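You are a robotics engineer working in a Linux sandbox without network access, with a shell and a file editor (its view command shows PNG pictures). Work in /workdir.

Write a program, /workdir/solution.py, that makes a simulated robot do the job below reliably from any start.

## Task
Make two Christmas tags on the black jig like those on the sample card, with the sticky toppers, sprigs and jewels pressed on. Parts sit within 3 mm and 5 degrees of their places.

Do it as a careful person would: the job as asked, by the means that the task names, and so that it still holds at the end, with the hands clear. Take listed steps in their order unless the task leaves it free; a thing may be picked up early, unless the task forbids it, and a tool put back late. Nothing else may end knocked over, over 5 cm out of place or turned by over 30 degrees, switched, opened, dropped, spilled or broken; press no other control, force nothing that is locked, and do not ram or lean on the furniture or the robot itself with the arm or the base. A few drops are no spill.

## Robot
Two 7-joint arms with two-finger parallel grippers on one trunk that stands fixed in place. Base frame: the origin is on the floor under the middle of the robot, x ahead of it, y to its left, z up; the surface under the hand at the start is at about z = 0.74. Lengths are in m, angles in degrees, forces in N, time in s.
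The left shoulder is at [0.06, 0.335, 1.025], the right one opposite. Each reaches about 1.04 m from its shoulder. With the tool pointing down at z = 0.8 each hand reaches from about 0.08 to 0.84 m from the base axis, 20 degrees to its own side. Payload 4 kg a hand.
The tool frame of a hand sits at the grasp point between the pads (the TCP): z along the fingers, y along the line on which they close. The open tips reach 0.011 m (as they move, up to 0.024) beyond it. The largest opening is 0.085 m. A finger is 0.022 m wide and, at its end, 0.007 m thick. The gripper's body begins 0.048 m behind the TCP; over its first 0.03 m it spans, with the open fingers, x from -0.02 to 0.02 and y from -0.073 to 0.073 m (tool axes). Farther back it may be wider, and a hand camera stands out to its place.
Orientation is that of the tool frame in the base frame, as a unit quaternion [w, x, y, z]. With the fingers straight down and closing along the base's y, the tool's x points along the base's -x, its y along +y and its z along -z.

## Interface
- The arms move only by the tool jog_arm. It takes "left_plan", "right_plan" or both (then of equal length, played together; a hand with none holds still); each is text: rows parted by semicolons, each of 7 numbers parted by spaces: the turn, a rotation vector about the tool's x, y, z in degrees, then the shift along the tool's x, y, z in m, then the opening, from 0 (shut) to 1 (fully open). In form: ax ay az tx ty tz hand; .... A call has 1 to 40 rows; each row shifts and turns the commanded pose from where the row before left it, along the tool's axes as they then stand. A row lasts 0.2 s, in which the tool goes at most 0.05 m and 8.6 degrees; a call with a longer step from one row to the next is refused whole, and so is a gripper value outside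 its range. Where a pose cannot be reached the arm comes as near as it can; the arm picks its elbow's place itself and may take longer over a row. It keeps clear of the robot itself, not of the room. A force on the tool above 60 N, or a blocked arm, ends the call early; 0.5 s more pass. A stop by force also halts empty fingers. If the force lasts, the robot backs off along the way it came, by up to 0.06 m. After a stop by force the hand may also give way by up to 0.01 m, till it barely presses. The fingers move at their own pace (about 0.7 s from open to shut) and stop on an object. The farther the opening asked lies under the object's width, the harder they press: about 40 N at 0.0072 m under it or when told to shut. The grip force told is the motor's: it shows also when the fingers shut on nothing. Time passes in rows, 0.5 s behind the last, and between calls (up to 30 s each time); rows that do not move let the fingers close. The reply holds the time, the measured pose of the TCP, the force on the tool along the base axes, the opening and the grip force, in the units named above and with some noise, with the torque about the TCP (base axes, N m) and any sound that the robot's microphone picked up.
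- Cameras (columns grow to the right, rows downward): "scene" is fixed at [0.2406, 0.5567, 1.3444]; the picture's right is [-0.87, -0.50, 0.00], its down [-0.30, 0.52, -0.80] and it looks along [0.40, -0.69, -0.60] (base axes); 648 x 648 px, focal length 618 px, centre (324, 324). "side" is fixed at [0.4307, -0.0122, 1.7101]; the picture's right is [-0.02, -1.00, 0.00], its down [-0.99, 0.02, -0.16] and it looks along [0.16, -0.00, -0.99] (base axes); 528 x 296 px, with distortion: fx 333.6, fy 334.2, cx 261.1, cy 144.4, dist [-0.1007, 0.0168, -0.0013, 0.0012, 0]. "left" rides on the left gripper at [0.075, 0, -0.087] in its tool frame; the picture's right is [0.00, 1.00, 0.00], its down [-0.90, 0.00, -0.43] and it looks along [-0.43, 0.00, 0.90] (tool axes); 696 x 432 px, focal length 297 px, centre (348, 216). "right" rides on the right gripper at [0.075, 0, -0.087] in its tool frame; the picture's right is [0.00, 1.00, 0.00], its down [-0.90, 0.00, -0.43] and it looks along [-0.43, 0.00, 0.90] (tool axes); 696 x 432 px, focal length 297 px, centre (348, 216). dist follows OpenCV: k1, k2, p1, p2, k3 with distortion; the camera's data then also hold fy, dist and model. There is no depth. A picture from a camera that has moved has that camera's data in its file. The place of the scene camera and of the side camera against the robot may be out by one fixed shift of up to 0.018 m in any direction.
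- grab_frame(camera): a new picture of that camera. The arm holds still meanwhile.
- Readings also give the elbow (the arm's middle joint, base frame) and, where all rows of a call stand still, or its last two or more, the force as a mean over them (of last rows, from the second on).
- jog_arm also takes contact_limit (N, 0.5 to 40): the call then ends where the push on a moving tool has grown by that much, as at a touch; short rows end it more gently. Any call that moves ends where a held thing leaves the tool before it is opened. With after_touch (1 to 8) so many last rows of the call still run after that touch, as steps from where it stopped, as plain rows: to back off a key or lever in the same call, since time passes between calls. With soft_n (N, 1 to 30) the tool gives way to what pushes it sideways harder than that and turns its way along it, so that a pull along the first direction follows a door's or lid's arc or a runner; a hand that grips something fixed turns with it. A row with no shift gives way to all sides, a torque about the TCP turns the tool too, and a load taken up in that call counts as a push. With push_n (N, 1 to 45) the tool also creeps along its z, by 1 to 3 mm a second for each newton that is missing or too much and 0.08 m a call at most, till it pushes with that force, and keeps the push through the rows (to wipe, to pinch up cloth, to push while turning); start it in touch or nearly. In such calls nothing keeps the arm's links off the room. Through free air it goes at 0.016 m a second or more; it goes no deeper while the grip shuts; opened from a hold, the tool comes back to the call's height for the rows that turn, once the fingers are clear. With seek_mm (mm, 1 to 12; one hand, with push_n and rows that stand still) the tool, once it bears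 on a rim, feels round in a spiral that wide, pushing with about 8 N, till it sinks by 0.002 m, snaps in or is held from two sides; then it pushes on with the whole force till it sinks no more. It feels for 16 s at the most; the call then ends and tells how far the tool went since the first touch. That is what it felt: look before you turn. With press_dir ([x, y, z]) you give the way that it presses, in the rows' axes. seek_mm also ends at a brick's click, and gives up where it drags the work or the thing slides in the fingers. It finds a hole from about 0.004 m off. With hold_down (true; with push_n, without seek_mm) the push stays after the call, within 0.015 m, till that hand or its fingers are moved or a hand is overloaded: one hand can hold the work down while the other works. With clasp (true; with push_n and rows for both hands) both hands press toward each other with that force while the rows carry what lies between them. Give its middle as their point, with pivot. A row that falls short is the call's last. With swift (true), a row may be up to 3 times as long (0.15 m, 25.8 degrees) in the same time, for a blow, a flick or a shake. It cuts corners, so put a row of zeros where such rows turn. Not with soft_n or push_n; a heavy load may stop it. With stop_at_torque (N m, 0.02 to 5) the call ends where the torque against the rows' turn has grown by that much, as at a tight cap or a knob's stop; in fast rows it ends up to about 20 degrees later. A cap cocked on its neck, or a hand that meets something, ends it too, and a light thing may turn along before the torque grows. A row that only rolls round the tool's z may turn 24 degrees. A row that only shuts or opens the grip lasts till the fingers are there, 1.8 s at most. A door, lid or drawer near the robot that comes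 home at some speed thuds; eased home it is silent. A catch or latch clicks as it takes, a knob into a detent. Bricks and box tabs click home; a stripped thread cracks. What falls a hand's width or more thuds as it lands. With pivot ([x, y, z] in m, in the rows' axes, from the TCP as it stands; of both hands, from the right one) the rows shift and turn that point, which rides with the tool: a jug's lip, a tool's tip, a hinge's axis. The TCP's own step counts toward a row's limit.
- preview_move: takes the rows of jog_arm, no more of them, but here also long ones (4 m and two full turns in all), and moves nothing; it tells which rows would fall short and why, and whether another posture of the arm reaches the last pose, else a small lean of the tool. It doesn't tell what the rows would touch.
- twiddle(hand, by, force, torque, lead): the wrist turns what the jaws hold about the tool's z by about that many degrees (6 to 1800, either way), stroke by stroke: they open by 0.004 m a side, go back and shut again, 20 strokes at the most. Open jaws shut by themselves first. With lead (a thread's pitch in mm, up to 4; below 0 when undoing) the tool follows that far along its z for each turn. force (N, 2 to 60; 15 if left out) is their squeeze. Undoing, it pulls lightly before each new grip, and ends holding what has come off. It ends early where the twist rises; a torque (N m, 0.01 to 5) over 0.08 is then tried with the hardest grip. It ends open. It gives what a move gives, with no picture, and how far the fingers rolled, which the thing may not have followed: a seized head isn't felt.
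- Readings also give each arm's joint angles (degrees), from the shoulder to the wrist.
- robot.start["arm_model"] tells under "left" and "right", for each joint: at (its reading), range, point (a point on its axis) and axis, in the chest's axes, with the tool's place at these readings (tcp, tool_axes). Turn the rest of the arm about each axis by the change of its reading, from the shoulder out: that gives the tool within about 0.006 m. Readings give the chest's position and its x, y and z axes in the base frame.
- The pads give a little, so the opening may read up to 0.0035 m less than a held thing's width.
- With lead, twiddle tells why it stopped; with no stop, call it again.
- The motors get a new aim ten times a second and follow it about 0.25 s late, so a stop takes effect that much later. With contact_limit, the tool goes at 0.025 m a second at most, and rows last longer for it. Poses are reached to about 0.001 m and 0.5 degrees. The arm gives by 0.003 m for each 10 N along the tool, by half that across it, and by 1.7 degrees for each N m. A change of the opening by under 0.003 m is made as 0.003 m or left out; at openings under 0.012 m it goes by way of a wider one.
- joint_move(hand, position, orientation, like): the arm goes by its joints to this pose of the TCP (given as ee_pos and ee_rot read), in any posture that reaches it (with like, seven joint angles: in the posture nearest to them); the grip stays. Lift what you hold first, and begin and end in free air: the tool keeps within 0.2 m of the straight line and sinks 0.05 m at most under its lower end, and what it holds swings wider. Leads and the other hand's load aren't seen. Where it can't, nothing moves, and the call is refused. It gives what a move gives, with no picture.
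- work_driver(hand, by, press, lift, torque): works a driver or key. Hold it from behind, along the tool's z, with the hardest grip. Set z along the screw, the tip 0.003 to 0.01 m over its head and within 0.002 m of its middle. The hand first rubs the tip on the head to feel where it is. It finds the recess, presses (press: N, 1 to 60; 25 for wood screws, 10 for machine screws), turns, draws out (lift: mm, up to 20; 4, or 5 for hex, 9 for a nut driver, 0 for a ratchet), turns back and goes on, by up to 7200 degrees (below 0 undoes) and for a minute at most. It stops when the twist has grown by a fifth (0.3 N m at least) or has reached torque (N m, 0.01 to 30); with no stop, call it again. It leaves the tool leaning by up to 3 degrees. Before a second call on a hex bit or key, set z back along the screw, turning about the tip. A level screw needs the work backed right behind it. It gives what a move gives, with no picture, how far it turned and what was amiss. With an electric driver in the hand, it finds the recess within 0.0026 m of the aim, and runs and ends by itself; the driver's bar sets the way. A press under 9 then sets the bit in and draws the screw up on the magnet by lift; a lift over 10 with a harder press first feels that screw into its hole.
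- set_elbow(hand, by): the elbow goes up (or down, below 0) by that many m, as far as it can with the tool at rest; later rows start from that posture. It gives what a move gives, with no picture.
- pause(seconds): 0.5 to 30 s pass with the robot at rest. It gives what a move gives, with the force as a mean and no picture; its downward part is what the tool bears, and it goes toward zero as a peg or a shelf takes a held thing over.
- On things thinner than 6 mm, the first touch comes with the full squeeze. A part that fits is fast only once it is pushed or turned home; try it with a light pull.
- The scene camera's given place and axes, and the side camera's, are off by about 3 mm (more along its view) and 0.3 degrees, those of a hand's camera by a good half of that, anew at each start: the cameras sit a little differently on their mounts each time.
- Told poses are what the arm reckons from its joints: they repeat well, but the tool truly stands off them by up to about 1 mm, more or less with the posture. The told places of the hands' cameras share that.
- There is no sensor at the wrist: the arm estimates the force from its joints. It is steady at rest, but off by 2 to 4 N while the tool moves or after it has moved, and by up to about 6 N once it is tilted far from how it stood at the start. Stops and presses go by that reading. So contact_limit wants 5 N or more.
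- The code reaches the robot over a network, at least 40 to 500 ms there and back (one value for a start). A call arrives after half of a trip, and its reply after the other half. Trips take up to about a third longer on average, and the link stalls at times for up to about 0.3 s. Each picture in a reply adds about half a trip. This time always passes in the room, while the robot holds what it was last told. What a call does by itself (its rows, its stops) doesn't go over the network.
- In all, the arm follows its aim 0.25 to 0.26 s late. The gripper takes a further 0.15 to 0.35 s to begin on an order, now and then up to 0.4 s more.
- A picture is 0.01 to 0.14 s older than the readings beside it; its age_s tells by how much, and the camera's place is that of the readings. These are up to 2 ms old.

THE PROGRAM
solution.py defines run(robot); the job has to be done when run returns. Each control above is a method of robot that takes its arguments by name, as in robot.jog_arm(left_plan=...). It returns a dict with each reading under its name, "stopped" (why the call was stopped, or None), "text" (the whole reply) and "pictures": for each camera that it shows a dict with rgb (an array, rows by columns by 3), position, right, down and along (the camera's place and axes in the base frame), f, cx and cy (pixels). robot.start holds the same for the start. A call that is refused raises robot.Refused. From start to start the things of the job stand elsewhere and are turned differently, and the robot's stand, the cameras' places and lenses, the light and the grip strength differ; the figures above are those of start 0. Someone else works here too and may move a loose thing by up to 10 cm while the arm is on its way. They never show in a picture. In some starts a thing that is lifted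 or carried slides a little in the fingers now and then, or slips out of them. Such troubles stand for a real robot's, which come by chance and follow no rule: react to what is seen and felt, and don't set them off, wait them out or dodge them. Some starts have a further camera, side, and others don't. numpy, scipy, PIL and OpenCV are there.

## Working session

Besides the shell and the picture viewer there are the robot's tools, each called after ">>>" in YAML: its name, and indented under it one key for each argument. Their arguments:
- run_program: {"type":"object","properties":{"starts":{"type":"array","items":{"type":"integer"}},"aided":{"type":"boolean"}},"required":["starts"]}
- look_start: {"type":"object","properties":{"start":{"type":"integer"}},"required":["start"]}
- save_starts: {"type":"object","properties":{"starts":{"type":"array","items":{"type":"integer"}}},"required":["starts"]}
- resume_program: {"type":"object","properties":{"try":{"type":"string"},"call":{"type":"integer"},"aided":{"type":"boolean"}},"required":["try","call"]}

Start 0 reads:
clock: 0.0
left_ee_pos: [0.4325, 0.1577, 1.0877]
left_ee_rot: [0.0, -0.001, 1.0, 0.0]
left_wrist_force: [0.0, 0.0, 0.0]
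left_moment: [0.0, 0.0, 0.0]
left_grip_width: 0.0853
left_grip_force: 0.0
left_joint angles: [-1.5, 16.8, -36.0, 82.3, 9.8, 84.0, 145.6]
left_elbow: [0.1779, 0.3399, 1.4289]
right_ee_pos: [0.4778, -0.2591, 0.9948]
right_ee_rot: [0.0, 0.0, 1.0, 0.001]
right_wrist_force: [0.0, 0.0, 0.0]
right_moment: [0.0, 0.0, 0.0]
right_grip_width: 0.0853
right_grip_force: 0.1
right_joint angles: [-26.3, 27.4, -53.4, 92.6, 22.8, 71.7, 148.5]
right_elbow: [0.226, -0.4211, 1.401]
chest position: [0.0001, -0.0, 1.025]
chest axes: [[1.0, 0.0, 0.0], [0.0, 1.0, 0.0], [0.0, 0.0, 1.0]]
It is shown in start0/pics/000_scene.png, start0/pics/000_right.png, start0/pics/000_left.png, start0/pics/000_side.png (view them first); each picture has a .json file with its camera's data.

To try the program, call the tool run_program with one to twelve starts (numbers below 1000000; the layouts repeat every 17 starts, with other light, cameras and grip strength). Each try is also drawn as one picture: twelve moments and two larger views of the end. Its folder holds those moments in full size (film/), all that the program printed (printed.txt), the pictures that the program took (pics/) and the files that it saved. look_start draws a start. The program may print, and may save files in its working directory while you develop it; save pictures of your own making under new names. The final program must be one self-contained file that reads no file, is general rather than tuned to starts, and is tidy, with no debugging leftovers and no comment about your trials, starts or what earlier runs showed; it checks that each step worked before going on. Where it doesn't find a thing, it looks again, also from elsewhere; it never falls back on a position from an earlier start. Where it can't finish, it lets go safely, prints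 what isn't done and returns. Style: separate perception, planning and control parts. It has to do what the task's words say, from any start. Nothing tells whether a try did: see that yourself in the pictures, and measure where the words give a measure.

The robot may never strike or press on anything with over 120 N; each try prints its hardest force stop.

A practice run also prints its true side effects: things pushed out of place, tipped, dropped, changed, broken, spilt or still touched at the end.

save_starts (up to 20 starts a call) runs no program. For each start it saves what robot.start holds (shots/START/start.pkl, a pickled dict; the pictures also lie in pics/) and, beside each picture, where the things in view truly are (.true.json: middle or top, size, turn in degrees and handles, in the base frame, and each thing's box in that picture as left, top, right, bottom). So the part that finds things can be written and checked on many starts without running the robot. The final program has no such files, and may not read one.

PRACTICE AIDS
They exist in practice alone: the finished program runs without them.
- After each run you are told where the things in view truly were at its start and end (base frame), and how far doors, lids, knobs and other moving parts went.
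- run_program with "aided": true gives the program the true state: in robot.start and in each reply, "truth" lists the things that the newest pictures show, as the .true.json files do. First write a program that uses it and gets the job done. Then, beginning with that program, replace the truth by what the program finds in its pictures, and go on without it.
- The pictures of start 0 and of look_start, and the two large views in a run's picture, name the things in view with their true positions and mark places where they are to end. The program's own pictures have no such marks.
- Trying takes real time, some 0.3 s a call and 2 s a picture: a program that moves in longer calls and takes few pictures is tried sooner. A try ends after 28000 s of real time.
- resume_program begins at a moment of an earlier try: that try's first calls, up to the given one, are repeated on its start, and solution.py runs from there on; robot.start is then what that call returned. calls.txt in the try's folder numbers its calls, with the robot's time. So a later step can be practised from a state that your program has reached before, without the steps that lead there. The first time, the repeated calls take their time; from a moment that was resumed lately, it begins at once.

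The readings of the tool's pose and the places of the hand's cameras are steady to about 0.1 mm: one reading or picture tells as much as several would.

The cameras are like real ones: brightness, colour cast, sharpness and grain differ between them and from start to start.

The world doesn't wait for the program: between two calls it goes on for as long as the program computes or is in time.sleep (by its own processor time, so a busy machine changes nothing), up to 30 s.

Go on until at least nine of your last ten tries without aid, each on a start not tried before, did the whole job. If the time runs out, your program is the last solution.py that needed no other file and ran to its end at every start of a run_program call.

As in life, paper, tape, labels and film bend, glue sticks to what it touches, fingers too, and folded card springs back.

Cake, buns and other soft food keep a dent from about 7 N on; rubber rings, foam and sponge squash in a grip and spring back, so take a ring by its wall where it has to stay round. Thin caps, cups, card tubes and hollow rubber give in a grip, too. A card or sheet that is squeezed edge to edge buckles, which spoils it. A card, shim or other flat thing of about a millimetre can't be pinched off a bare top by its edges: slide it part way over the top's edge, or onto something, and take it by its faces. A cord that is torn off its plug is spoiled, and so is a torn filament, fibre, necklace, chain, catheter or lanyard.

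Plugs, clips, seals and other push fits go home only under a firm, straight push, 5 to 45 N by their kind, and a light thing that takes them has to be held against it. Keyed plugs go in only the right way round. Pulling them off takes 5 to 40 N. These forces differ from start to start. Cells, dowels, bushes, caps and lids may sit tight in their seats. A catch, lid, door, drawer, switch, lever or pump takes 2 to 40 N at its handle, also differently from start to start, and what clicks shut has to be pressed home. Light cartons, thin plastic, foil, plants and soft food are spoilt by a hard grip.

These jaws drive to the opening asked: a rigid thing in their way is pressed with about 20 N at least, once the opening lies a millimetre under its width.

```bash
cd /workdir; ls -laR . | head -50; cat start0/pics/*.json; nproc; python3 -V
```

```text
.:
total 16
drwxr-xr-x  4 agent agent 4096 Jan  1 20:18 .
drwxr-xr-x 22 root  root  4096 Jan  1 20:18 ..
drwxr-xr-x  2 agent agent 4096 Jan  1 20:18 pics
drwxr-xr-x  3 agent agent 4096 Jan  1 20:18 start0

./pics:
total 8
drwxr-xr-x 2 agent agent 4096 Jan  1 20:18 .
drwxr-xr-x 4 agent agent 4096 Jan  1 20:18 ..

./start0:
total 12
drwxr-xr-x 3 agent agent 4096 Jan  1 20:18 .
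drwxr-xr-x 4 agent agent 4096 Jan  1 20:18 ..
drwxr-xr-x 2 agent agent 4096 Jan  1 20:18 pics

./start0/pics:
total 1680
drwxr-xr-x 2 agent agent   4096 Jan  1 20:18 .
drwxr-xr-x 3 agent agent   4096 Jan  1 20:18 ..
-rw-r--r-- 1 agent agent    196 Jan  1  1970 000_left.json
-rw-r--r-- 1 agent agent 432282 Jan  1  1970 000_left.png
-rw-r--r-- 1 agent agent    193 Jan  1  1970 000_right.json
-rw-r--r-- 1 agent agent 427328 Jan  1  1970 000_right.png
-rw-r--r-- 1 agent agent    199 Jan  1  1970 000_scene.json
-rw-r--r-- 1 agent agent 582181 Jan  1  1970 000_scene.png
-rw-r--r-- 1 agent agent    279 Jan  1  1970 000_side.json
-rw-r--r-- 1 agent agent 245428 Jan  1  1970 000_side.png
{"position": [0.3588, 0.1578, 1.1765], "right": [-0.0023, 1.0, -0.0003], "down": [0.9026, 0.0022, 0.4304], "along": [0.4304, 0.0007, -0.9026], "f": 296.7, "cx": 348.0, "cy": 216.0, "age_s": 0.031}{"position": [0.4038, -0.2586, 1.0829], "right": [0.0002, 1.0, 0.0011], "down": [0.903, -0.0006, 0.4296], "along": [0.4296, 0.001, -0.903], "f": 296.7, "cx": 348.0, "cy": 216.0, "age_s": 0.027}{"position": [0.2406, 0.5567, 1.3444], "right": [-0.8657, -0.5006, 0.0], "down": [-0.3014, 0.5213, -0.7983], "along": [0.3996, -0.6911, -0.6022], "f": 617.8, "cx": 324.0, "cy": 324.0, "age_s": 0.024}{"position": [0.4307, -0.0122, 1.7101], "right": [-0.0158, -0.9999, 0.0], "down": [-0.9871, 0.0156, -0.1592], "along": [0.1592, -0.0025, -0.9873], "f": 333.6, "cx": 261.1, "cy": 144.4, "fy": 334.2, "dist": [-0.1007, 0.0168, -0.0013, 0.0012, 0], "model": "radial", "age_s": 0.032}2
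Python 3.13.15
```

View /workdir/start0/pics/000_scene.png

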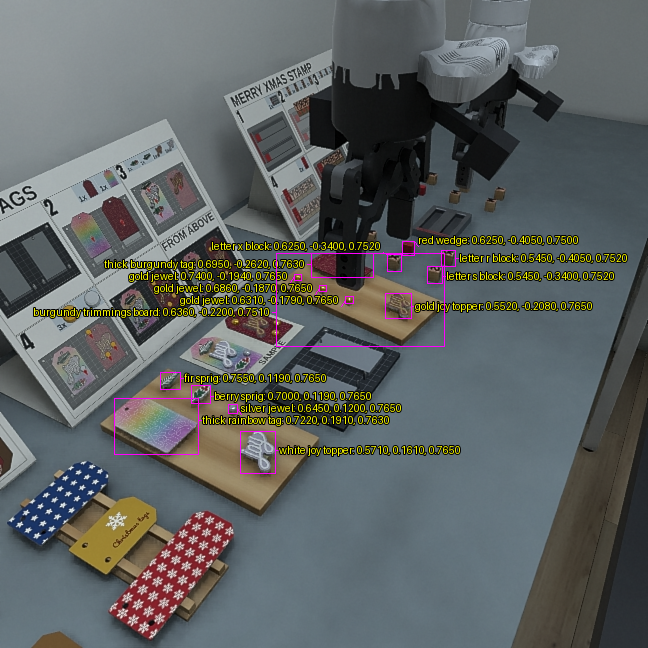

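View /workdir/start0/pics/000_right.png

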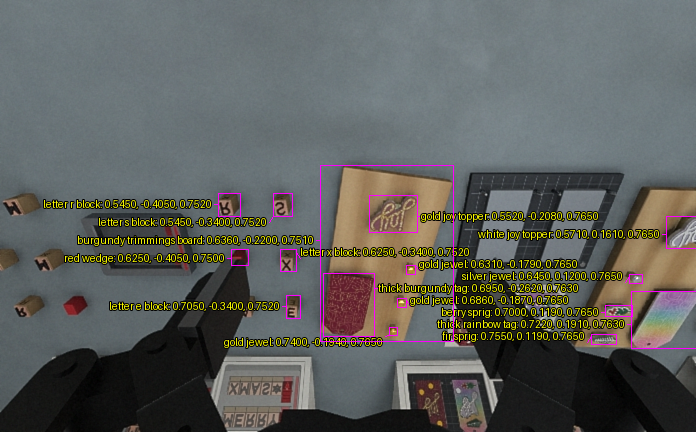

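View /workdir/start0/pics/000_left.png

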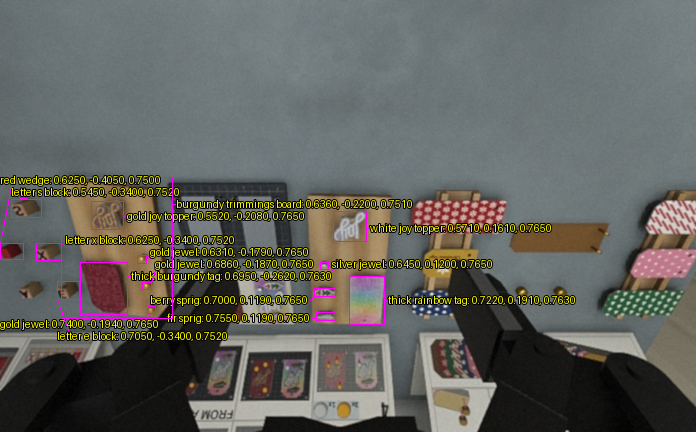

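View /workdir/start0/pics/000_side.png

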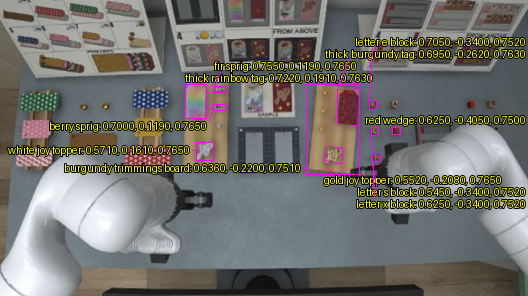

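>>> save_starts:
  starts: [0,1,2,3,4,5,6,7,8,9,10,11,12,13,14,15,16]

```text
shots/0: start.pkl, pics/000_scene.true.json, pics/000_right.true.json, pics/000_left.true.json, pics/000_side.true.json
shots/1: start.pkl, pics/000_scene.true.json, pics/000_right.true.json, pics/000_left.true.json, pics/000_side.true.json
shots/2: start.pkl, pics/000_scene.true.json, pics/000_right.true.json, pics/000_left.true.json, pics/000_side.true.json
shots/3: start.pkl, pics/000_scene.true.json, pics/000_right.true.json, pics/000_left.true.json, pics/000_side.true.json
shots/4: start.pkl, pics/000_scene.true.json, pics/000_right.true.json, pics/000_left.true.json, pics/000_side.true.json
shots/5: start.pkl, pics/000_scene.true.json, pics/000_right.true.json, pics/000_left.true.json, pics/000_side.true.json
shots/6: start.pkl, pics/000_scene.true.json, pics/000_right.true.json, pics/000_left.true.json, pics/000_side.true.json
shots/7: start.pkl, pics/000_scene.true.json, pics/000_right.true.json, pics/000_left.true.json, pics/000_side.true.json
shots/8: start.pkl, pics/000_scene.true.json, pics/000_right.true.json, pics/000_left.true.json, pics/000_side.true.json
shots/9: start.pkl, pics/000_scene.true.json, pics/000_right.true.json, pics/000_left.true.json, pics/000_side.true.json
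shots/10: start.pkl, pics/000_scene.true.json, pics/000_right.true.json, pics/000_left.true.json, pics/000_side.true.json
shots/11: start.pkl, pics/000_scene.true.json, pics/000_right.true.json, pics/000_left.true.json, pics/000_side.true.json
shots/12: start.pkl, pics/000_scene.true.json, pics/000_right.true.json, pics/000_left.true.json, pics/000_side.true.json
shots/13: start.pkl, pics/000_scene.true.json, pics/000_right.true.json, pics/000_left.true.json, pics/000_side.true.json
shots/14: start.pkl, pics/000_scene.true.json, pics/000_right.true.json, pics/000_left.true.json, pics/000_side.true.json
shots/15: start.pkl, pics/000_scene.true.json, pics/000_right.true.json, pics/000_left.true.json, pics/000_side.true.json
shots/16: start.pkl, pics/000_scene.true.json, pics/000_right.true.json, pics/000_left.true.json, pics/000_side.true.json
```

```bash
cd /workdir; ls -R shots | head -40; pip list 2>/dev/null; free -g
```

```text
shots:
0
1
10
11
12
13
14
15
16
2
3
4
5
6
7
8
9

shots/0:
pics
start.pkl

shots/0/pics:
000_left.json
000_left.png
000_left.true.json
000_right.json
000_right.png
000_right.true.json
000_scene.json
000_scene.png
000_scene.true.json
000_side.json
000_side.png
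000_side.true.json

shots/1:
pics
start.pkl
               total        used        free      shared  buff/cache   available
Mem:               3           0           3           0           0           3
Swap:              0           0           0
```

```bash
cd /workdir; cat shots/0/pics/000_side.true.json; echo; cat shots/0/pics/000_scene.true.json; python3 -c "
import pickle
d=pickle.load(open('shots/0/start.pkl','rb'))
for k,v in d.items():
    if k=='pictures':
        for c,p in v.items(): print(c,{a:(b.shape if a=='rgb' else b) for a,b in p.items()})
    else: print(k,':',v)
import cv2,scipy,numpy;print(cv2.__version__,scipy.__version__,numpy.__version__)
"
```

```text
{"time_s": 0.0, "things": [{"name": "thick rainbow tag", "centre": [0.722, 0.191, 0.763], "size": [0.058, 0.106, 0.002], "yaw": -91.0, "tilt": 0, "foot_top_z": [0.762, 0.764], "box": [185, 84, 206, 118]}, {"name": "white joy topper", "centre": [0.571, 0.161, 0.765], "size": [0.049, 0.052, 0.005], "yaw": -91.0, "tilt": 0, "foot_top_z": [0.762, 0.767], "box": [196, 142, 213, 160]}, {"name": "fir sprig", "centre": [0.755, 0.119, 0.765], "size": [0.034, 0.016, 0.005], "yaw": -91.0, "tilt": 0, "foot_top_z": [0.762, 0.767], "box": [214, 86, 226, 92]}, {"name": "berry sprig", "centre": [0.7, 0.119, 0.765], "size": [0.035, 0.015, 0.005], "yaw": -91.0, "tilt": 0, "foot_top_z": [0.762, 0.767], "box": [213, 104, 226, 110]}, {"name": "silver jewel", "centre": [0.645, 0.12, 0.765], "size": [0.012, 0.012, 0.006], "yaw": -91.0, "tilt": 0, "foot_top_z": [0.762, 0.769]}, {"name": "thick burgundy tag", "centre": [0.695, -0.262, 0.763], "size": [0.058, 0.106, 0.002], "yaw": -98.0, "tilt": 0, "foot_top_z": [0.762, 0.764], "box": [337, 89, 359, 125]}, {"name": "gold joy topper", "centre": [0.552, -0.208, 0.765], "size":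 [0.049, 0.051, 0.005], "yaw": -98.0, "tilt": 0, "foot_top_z": [0.762, 0.767], "box": [324, 147, 342, 163]}, {"name": "gold jewel", "centre": [0.74, -0.194, 0.765], "size": [0.012, 0.012, 0.006], "yaw": -98.0, "tilt": 0, "foot_top_z": [0.762, 0.769]}, {"name": "gold jewel", "centre": [0.686, -0.187, 0.765], "size": [0.012, 0.012, 0.006], "yaw": -98.0, "tilt": 0, "foot_top_z": [0.762, 0.769]}, {"name": "gold jewel", "centre": [0.631, -0.179, 0.765], "size": [0.012, 0.012, 0.006], "yaw": -98.0, "tilt": 0, "foot_top_z": [0.762, 0.769]}, {"name": "letter s block", "centre": [0.545, -0.34, 0.752], "size": [0.016, 0.02, 0.025], "yaw": -85.0, "tilt": 0, "foot_top_z": [0.74, 0.765], "box": [372, 153, 380, 161]}, {"name": "letter r block", "centre": [0.545, -0.405, 0.752], "size": [0.016, 0.02, 0.025], "yaw": -88.0, "tilt": 0, "foot_top_z": [0.74, 0.765]}, {"name": "letter x block", "centre": [0.625, -0.34, 0.752], "size": [0.016, 0.02, 0.025], "yaw": -93.0, "tilt": 0, "foot_top_z": [0.74, 0.765], "box": [371, 127, 378, 135]}, {"name": "burgundy trimmings board", "centre": [0.636, -0.22, 0.751], "size": [0.13, 0.26, 0.022], "yaw": -98.0, "tilt": 0, "foot_top_z": [0.74, 0.762], "box": [307, 84, 359, 174]}, {"name": "red wedge", "centre": [0.625, -0.405, 0.75], "size": [0.014, 0.02, 0.02], "yaw": -90.0, "tilt": 0, "foot_top_z": [0.74, 0.76], "box": [392, 127, 400, 134]}, {"name": "letter e block", "centre": [0.705, -0.34, 0.752], "size": [0.016, 0.02, 0.025], "yaw": -95.0, "tilt": 0, "foot_top_z": [0.74, 0.765], "box": [369, 100, 376, 109]}]}
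{"time_s": 0.0, "things": [{"name": "thick rainbow tag", "centre": [0.722, 0.191, 0.763], "size": [0.058, 0.106, 0.002], "yaw": -91.0, "tilt": 0, "foot_top_z": [0.762, 0.764], "box": [114, 398, 198, 454]}, {"name": "white joy topper", "centre": [0.571, 0.161, 0.765], "size": [0.049, 0.052, 0.005], "yaw": -91.0, "tilt": 0, "foot_top_z": [0.762, 0.767], "box": [240, 431, 275, 473]}, {"name": "fir sprig", "centre": [0.755, 0.119, 0.765], "size": [0.034, 0.016, 0.005], "yaw": -91.0, "tilt": 0, "foot_top_z": [0.762, 0.767], "box": [160, 372, 180, 389]}, {"name": "berry sprig", "centre": [0.7, 0.119, 0.765], "size": [0.035, 0.015, 0.005], "yaw": -91.0, "tilt": 0, "foot_top_z": [0.762, 0.767], "box": [191, 385, 210, 403]}, {"name": "silver jewel", "centre": [0.645, 0.12, 0.765], "size": [0.012, 0.012, 0.006], "yaw": -91.0, "tilt": 0, "foot_top_z": [0.762, 0.769], "box": [228, 404, 237, 413]}, {"name": "thick burgundy tag", "centre": [0.695, -0.262, 0.763], "size": [0.058, 0.106, 0.002], "yaw": -98.0, "tilt": 0, "foot_top_z": [0.762, 0.764], "box": [311, 253, 373, 277]}, {"name": "gold joy topper", "centre": [0.552, -0.208, 0.765], "size": [0.049, 0.051, 0.005], "yaw": -98.0, "tilt": 0, "foot_top_z": [0.762, 0.767], "box": [385, 293, 411, 318]}, {"name": "gold jewel", "centre": [0.74, -0.194, 0.765], "size": [0.012, 0.012, 0.006], "yaw": -98.0, "tilt": 0, "foot_top_z": [0.762, 0.769], "box": [294, 274, 301, 280]}, {"name": "gold jewel", "centre": [0.686, -0.187, 0.765], "size": [0.012, 0.012, 0.006], "yaw": -98.0, "tilt": 0, "foot_top_z": [0.762, 0.769], "box": [319, 285, 326, 291]}, {"name": "gold jewel", "centre": [0.631, -0.179, 0.765], "size": [0.012, 0.012, 0.006], "yaw": -98.0, "tilt": 0, "foot_top_z": [0.762, 0.769], "box": [345, 296, 353, 303]}, {"name": "letter s block",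 "centre": [0.545, -0.34, 0.752], "size": [0.016, 0.02, 0.025], "yaw": -85.0, "tilt": 0, "foot_top_z": [0.74, 0.765], "box": [427, 266, 442, 283]}, {"name": "letter r block", "centre": [0.545, -0.405, 0.752], "size": [0.016, 0.02, 0.025], "yaw": -88.0, "tilt": 0, "foot_top_z": [0.74, 0.765], "box": [441, 250, 455, 266]}, {"name": "letter x block", "centre": [0.625, -0.34, 0.752], "size": [0.016, 0.02, 0.025], "yaw": -93.0, "tilt": 0, "foot_top_z": [0.74, 0.765], "box": [387, 254, 401, 271]}, {"name": "burgundy trimmings board", "centre": [0.636, -0.22, 0.751], "size": [0.13, 0.26, 0.022], "yaw": -98.0, "tilt": 0, "foot_top_z": [0.74, 0.762], "box": [276, 253, 444, 346]}, {"name": "red wedge", "centre": [0.625, -0.405, 0.75], "size": [0.014, 0.02, 0.02], "yaw": -90.0, "tilt": 0, "foot_top_z": [0.74, 0.76], "box": [402, 241, 414, 255]}, {"name": "letter e block", "centre": [0.705, -0.34, 0.752], "size": [0.016, 0.02, 0.025], "yaw": -95.0, "tilt": 0, "foot_top_z": [0.74, 0.765]}]}stopped : None
text : clock: 0.0
left_ee_pos: [0.4325, 0.1577, 1.0877]
left_ee_rot: [0.0, -0.001, 1.0, 0.0]
left_wrist_force: [0.0, 0.0, 0.0]
left_moment: [0.0, 0.0, 0.0]
left_grip_width: 0.0853
left_grip_force: 0.0
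left_joint angles: [-1.5, 16.8, -36.0, 82.3, 9.8, 84.0, 145.6]
left_elbow: [0.1779, 0.3399, 1.4289]
right_ee_pos: [0.4778, -0.2591, 0.9948]
right_ee_rot: [0.0, 0.0, 1.0, 0.001]
right_wrist_force: [0.0, 0.0, 0.0]
right_moment: [0.0, 0.0, 0.0]
right_grip_width: 0.0853
right_grip_force: 0.1
right_joint angles: [-26.3, 27.4, -53.4, 92.6, 22.8, 71.7, 148.5]
right_elbow: [0.226, -0.4211, 1.401]
chest position: [0.0001, -0.0, 1.025]
chest axes: [[1.0, 0.0, 0.0], [0.0, 1.0, 0.0], [0.0, 0.0, 1.0]]
clock : 0.0
left_ee_pos : [0.4325, 0.1577, 1.0877]
left_ee_rot : [0.0, -0.001, 1.0, 0.0]
left_wrist_force : [0.0, 0.0, 0.0]
left_moment : [0.0, 0.0, 0.0]
left_grip_width : 0.0853
left_grip_force : 0.0
left_joint angles : [-1.5, 16.8, -36.0, 82.3, 9.8, 84.0, 145.6]
left_elbow : [0.1779, 0.3399, 1.4289]
right_ee_pos : [0.4778, -0.2591, 0.9948]
right_ee_rot : [0.0, 0.0, 1.0, 0.001]
right_wrist_force : [0.0, 0.0, 0.0]
right_moment : [0.0, 0.0, 0.0]
right_grip_width : 0.0853
right_grip_force : 0.1
right_joint angles : [-26.3, 27.4, -53.4, 92.6, 22.8, 71.7, 148.5]
right_elbow : [0.226, -0.4211, 1.401]
chest position : [0.0001, -0.0, 1.025]
chest axes : [[1.0, 0.0, 0.0], [0.0, 1.0, 0.0], [0.0, 0.0, 1.0]]
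scene {'position': array([0.2406, 0.5567, 1.3444]), 'right': array([-0.8657, -0.5006,  0.    ]), 'down': array([-0.3014,  0.5213, -0.7983]), 'along': array([ 0.3996, -0.6911, -0.6022]), 'f': 617.8, 'cx': 324.0, 'cy': 324.0, 'age_s': 0.024, 'rgb': (648, 648, 3)}
right {'position': array([ 0.4038, -0.2586,  1.0829]), 'right': array([2.0e-04, 1.0e+00, 1.1e-03]), 'down': array([ 9.030e-01, -6.000e-04,  4.296e-01]), 'along': array([ 0.4296,  0.001 , -0.903 ]), 'f': 296.7, 'cx': 348.0, 'cy': 216.0, 'age_s': 0.027, 'rgb': (432, 696, 3)}
left {'position': array([0.3588, 0.1578, 1.1765]), 'right': array([-2.3e-03,  1.0e+00, -3.0e-04]), 'down': array([0.9026, 0.0022, 0.4304]), 'along': array([ 4.304e-01,  7.000e-04, -9.026e-01]), 'f': 296.7, 'cx': 348.0, 'cy': 216.0, 'age_s': 0.031, 'rgb': (432, 696, 3)}
side {'position': array([ 0.4307, -0.0122,  1.7101]), 'right': array([-0.0158, -0.9999,  0.    ]), 'down': array([-0.9871,  0.0156, -0.1592]), 'along': array([ 0.1592, -0.0025, -0.9873]), 'f': 333.6, 'cx': 261.1, 'cy': 144.4, 'fy': 334.2, 'dist': array([-0.1007,  0.0168, -0.0013,  0.0012,  0.    ]), 'model': 'radial', 'age_s': 0.032, 'rgb': (296, 528, 3)}
arm_model : {'left': {'at': [-1.54, 16.81, -36.04, 82.32, 9.84, 84.02, 145.56], 'range': [[-175.0, 175.0], [-126.0, 126.0], [-175.0, 175.0], [2.0, 145.0], [-175.0, 175.0], [-117.0, 117.0], [-175.0, 175.0]], 'point': [[0.06, 0.33, -0.1284], [0.0599, 0.3354, 0.0], [0.1205, 0.3434, 0.2014], [0.1779, 0.3398, 0.4039], [0.3456, 0.2176, 0.3833], [0.4325, 0.158, 0.3723], [0.4324, 0.1578, 0.2049]], 'axis': [[0.0, 0.0, -1.0], [-0.0269, 0.9996, 0.0], [0.2891, 0.0078, 0.9573], [0.5412, 0.8235, -0.1701], [0.8212, -0.5612, -0.1038], [0.5642, 0.8256, -0.0001], [0.0003, -0.0003, -1.0]], 'slides': [False, False, False, False, False, False, False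], 'tcp': [0.4325, 0.1577, 0.0628], 'tool_axes': [[-1.0, -0.0017, -0.0003], [-0.0017, 1.0, -0.0003], [0.0003, -0.0003, -1.0]]}, 'right': {'at': [-26.26, 27.37, -53.44, 92.64, 22.83, 71.66, 148.54], 'range': [[-175.0, 175.0], [-126.0, 126.0], [-175.0, 175.0], [2.0, 145.0], [-175.0, 175.0], [-117.0, 117.0], [-175.0, 175.0]], 'point': [[0.06, -0.33, -0.1284], [0.0576, -0.3348, 0.0], [0.1416, -0.3833, 0.1868], [0.2259, -0.4207, 0.376], [0.3923, -0.3121, 0.3128], [0.478, -0.2595, 0.2795], [0.4778, -0.2592, 0.112]], 'axis': [[0.0, 0.0, 1.0], [0.4425, 0.8968, 0.0], [-0.4123, 0.2034, -0.888], [-0.3761, 0.8498, 0.3693], [-0.8099, -0.4951, 0.3146], [-0.5213, 0.8534, 0.0011], [0.0005, -0.001, 1.0]], 'slides': [False, False, False, False, False, False, False], 'tcp': [0.4778, -0.2591, -0.03], 'tool_axes': [[-1.0, 0.0008, 0.0005], [0.0008, 1.0, 0.001], [-0.0005, 0.001, -1.0]]}}
4.12.0 1.16.1 2.3.5
```

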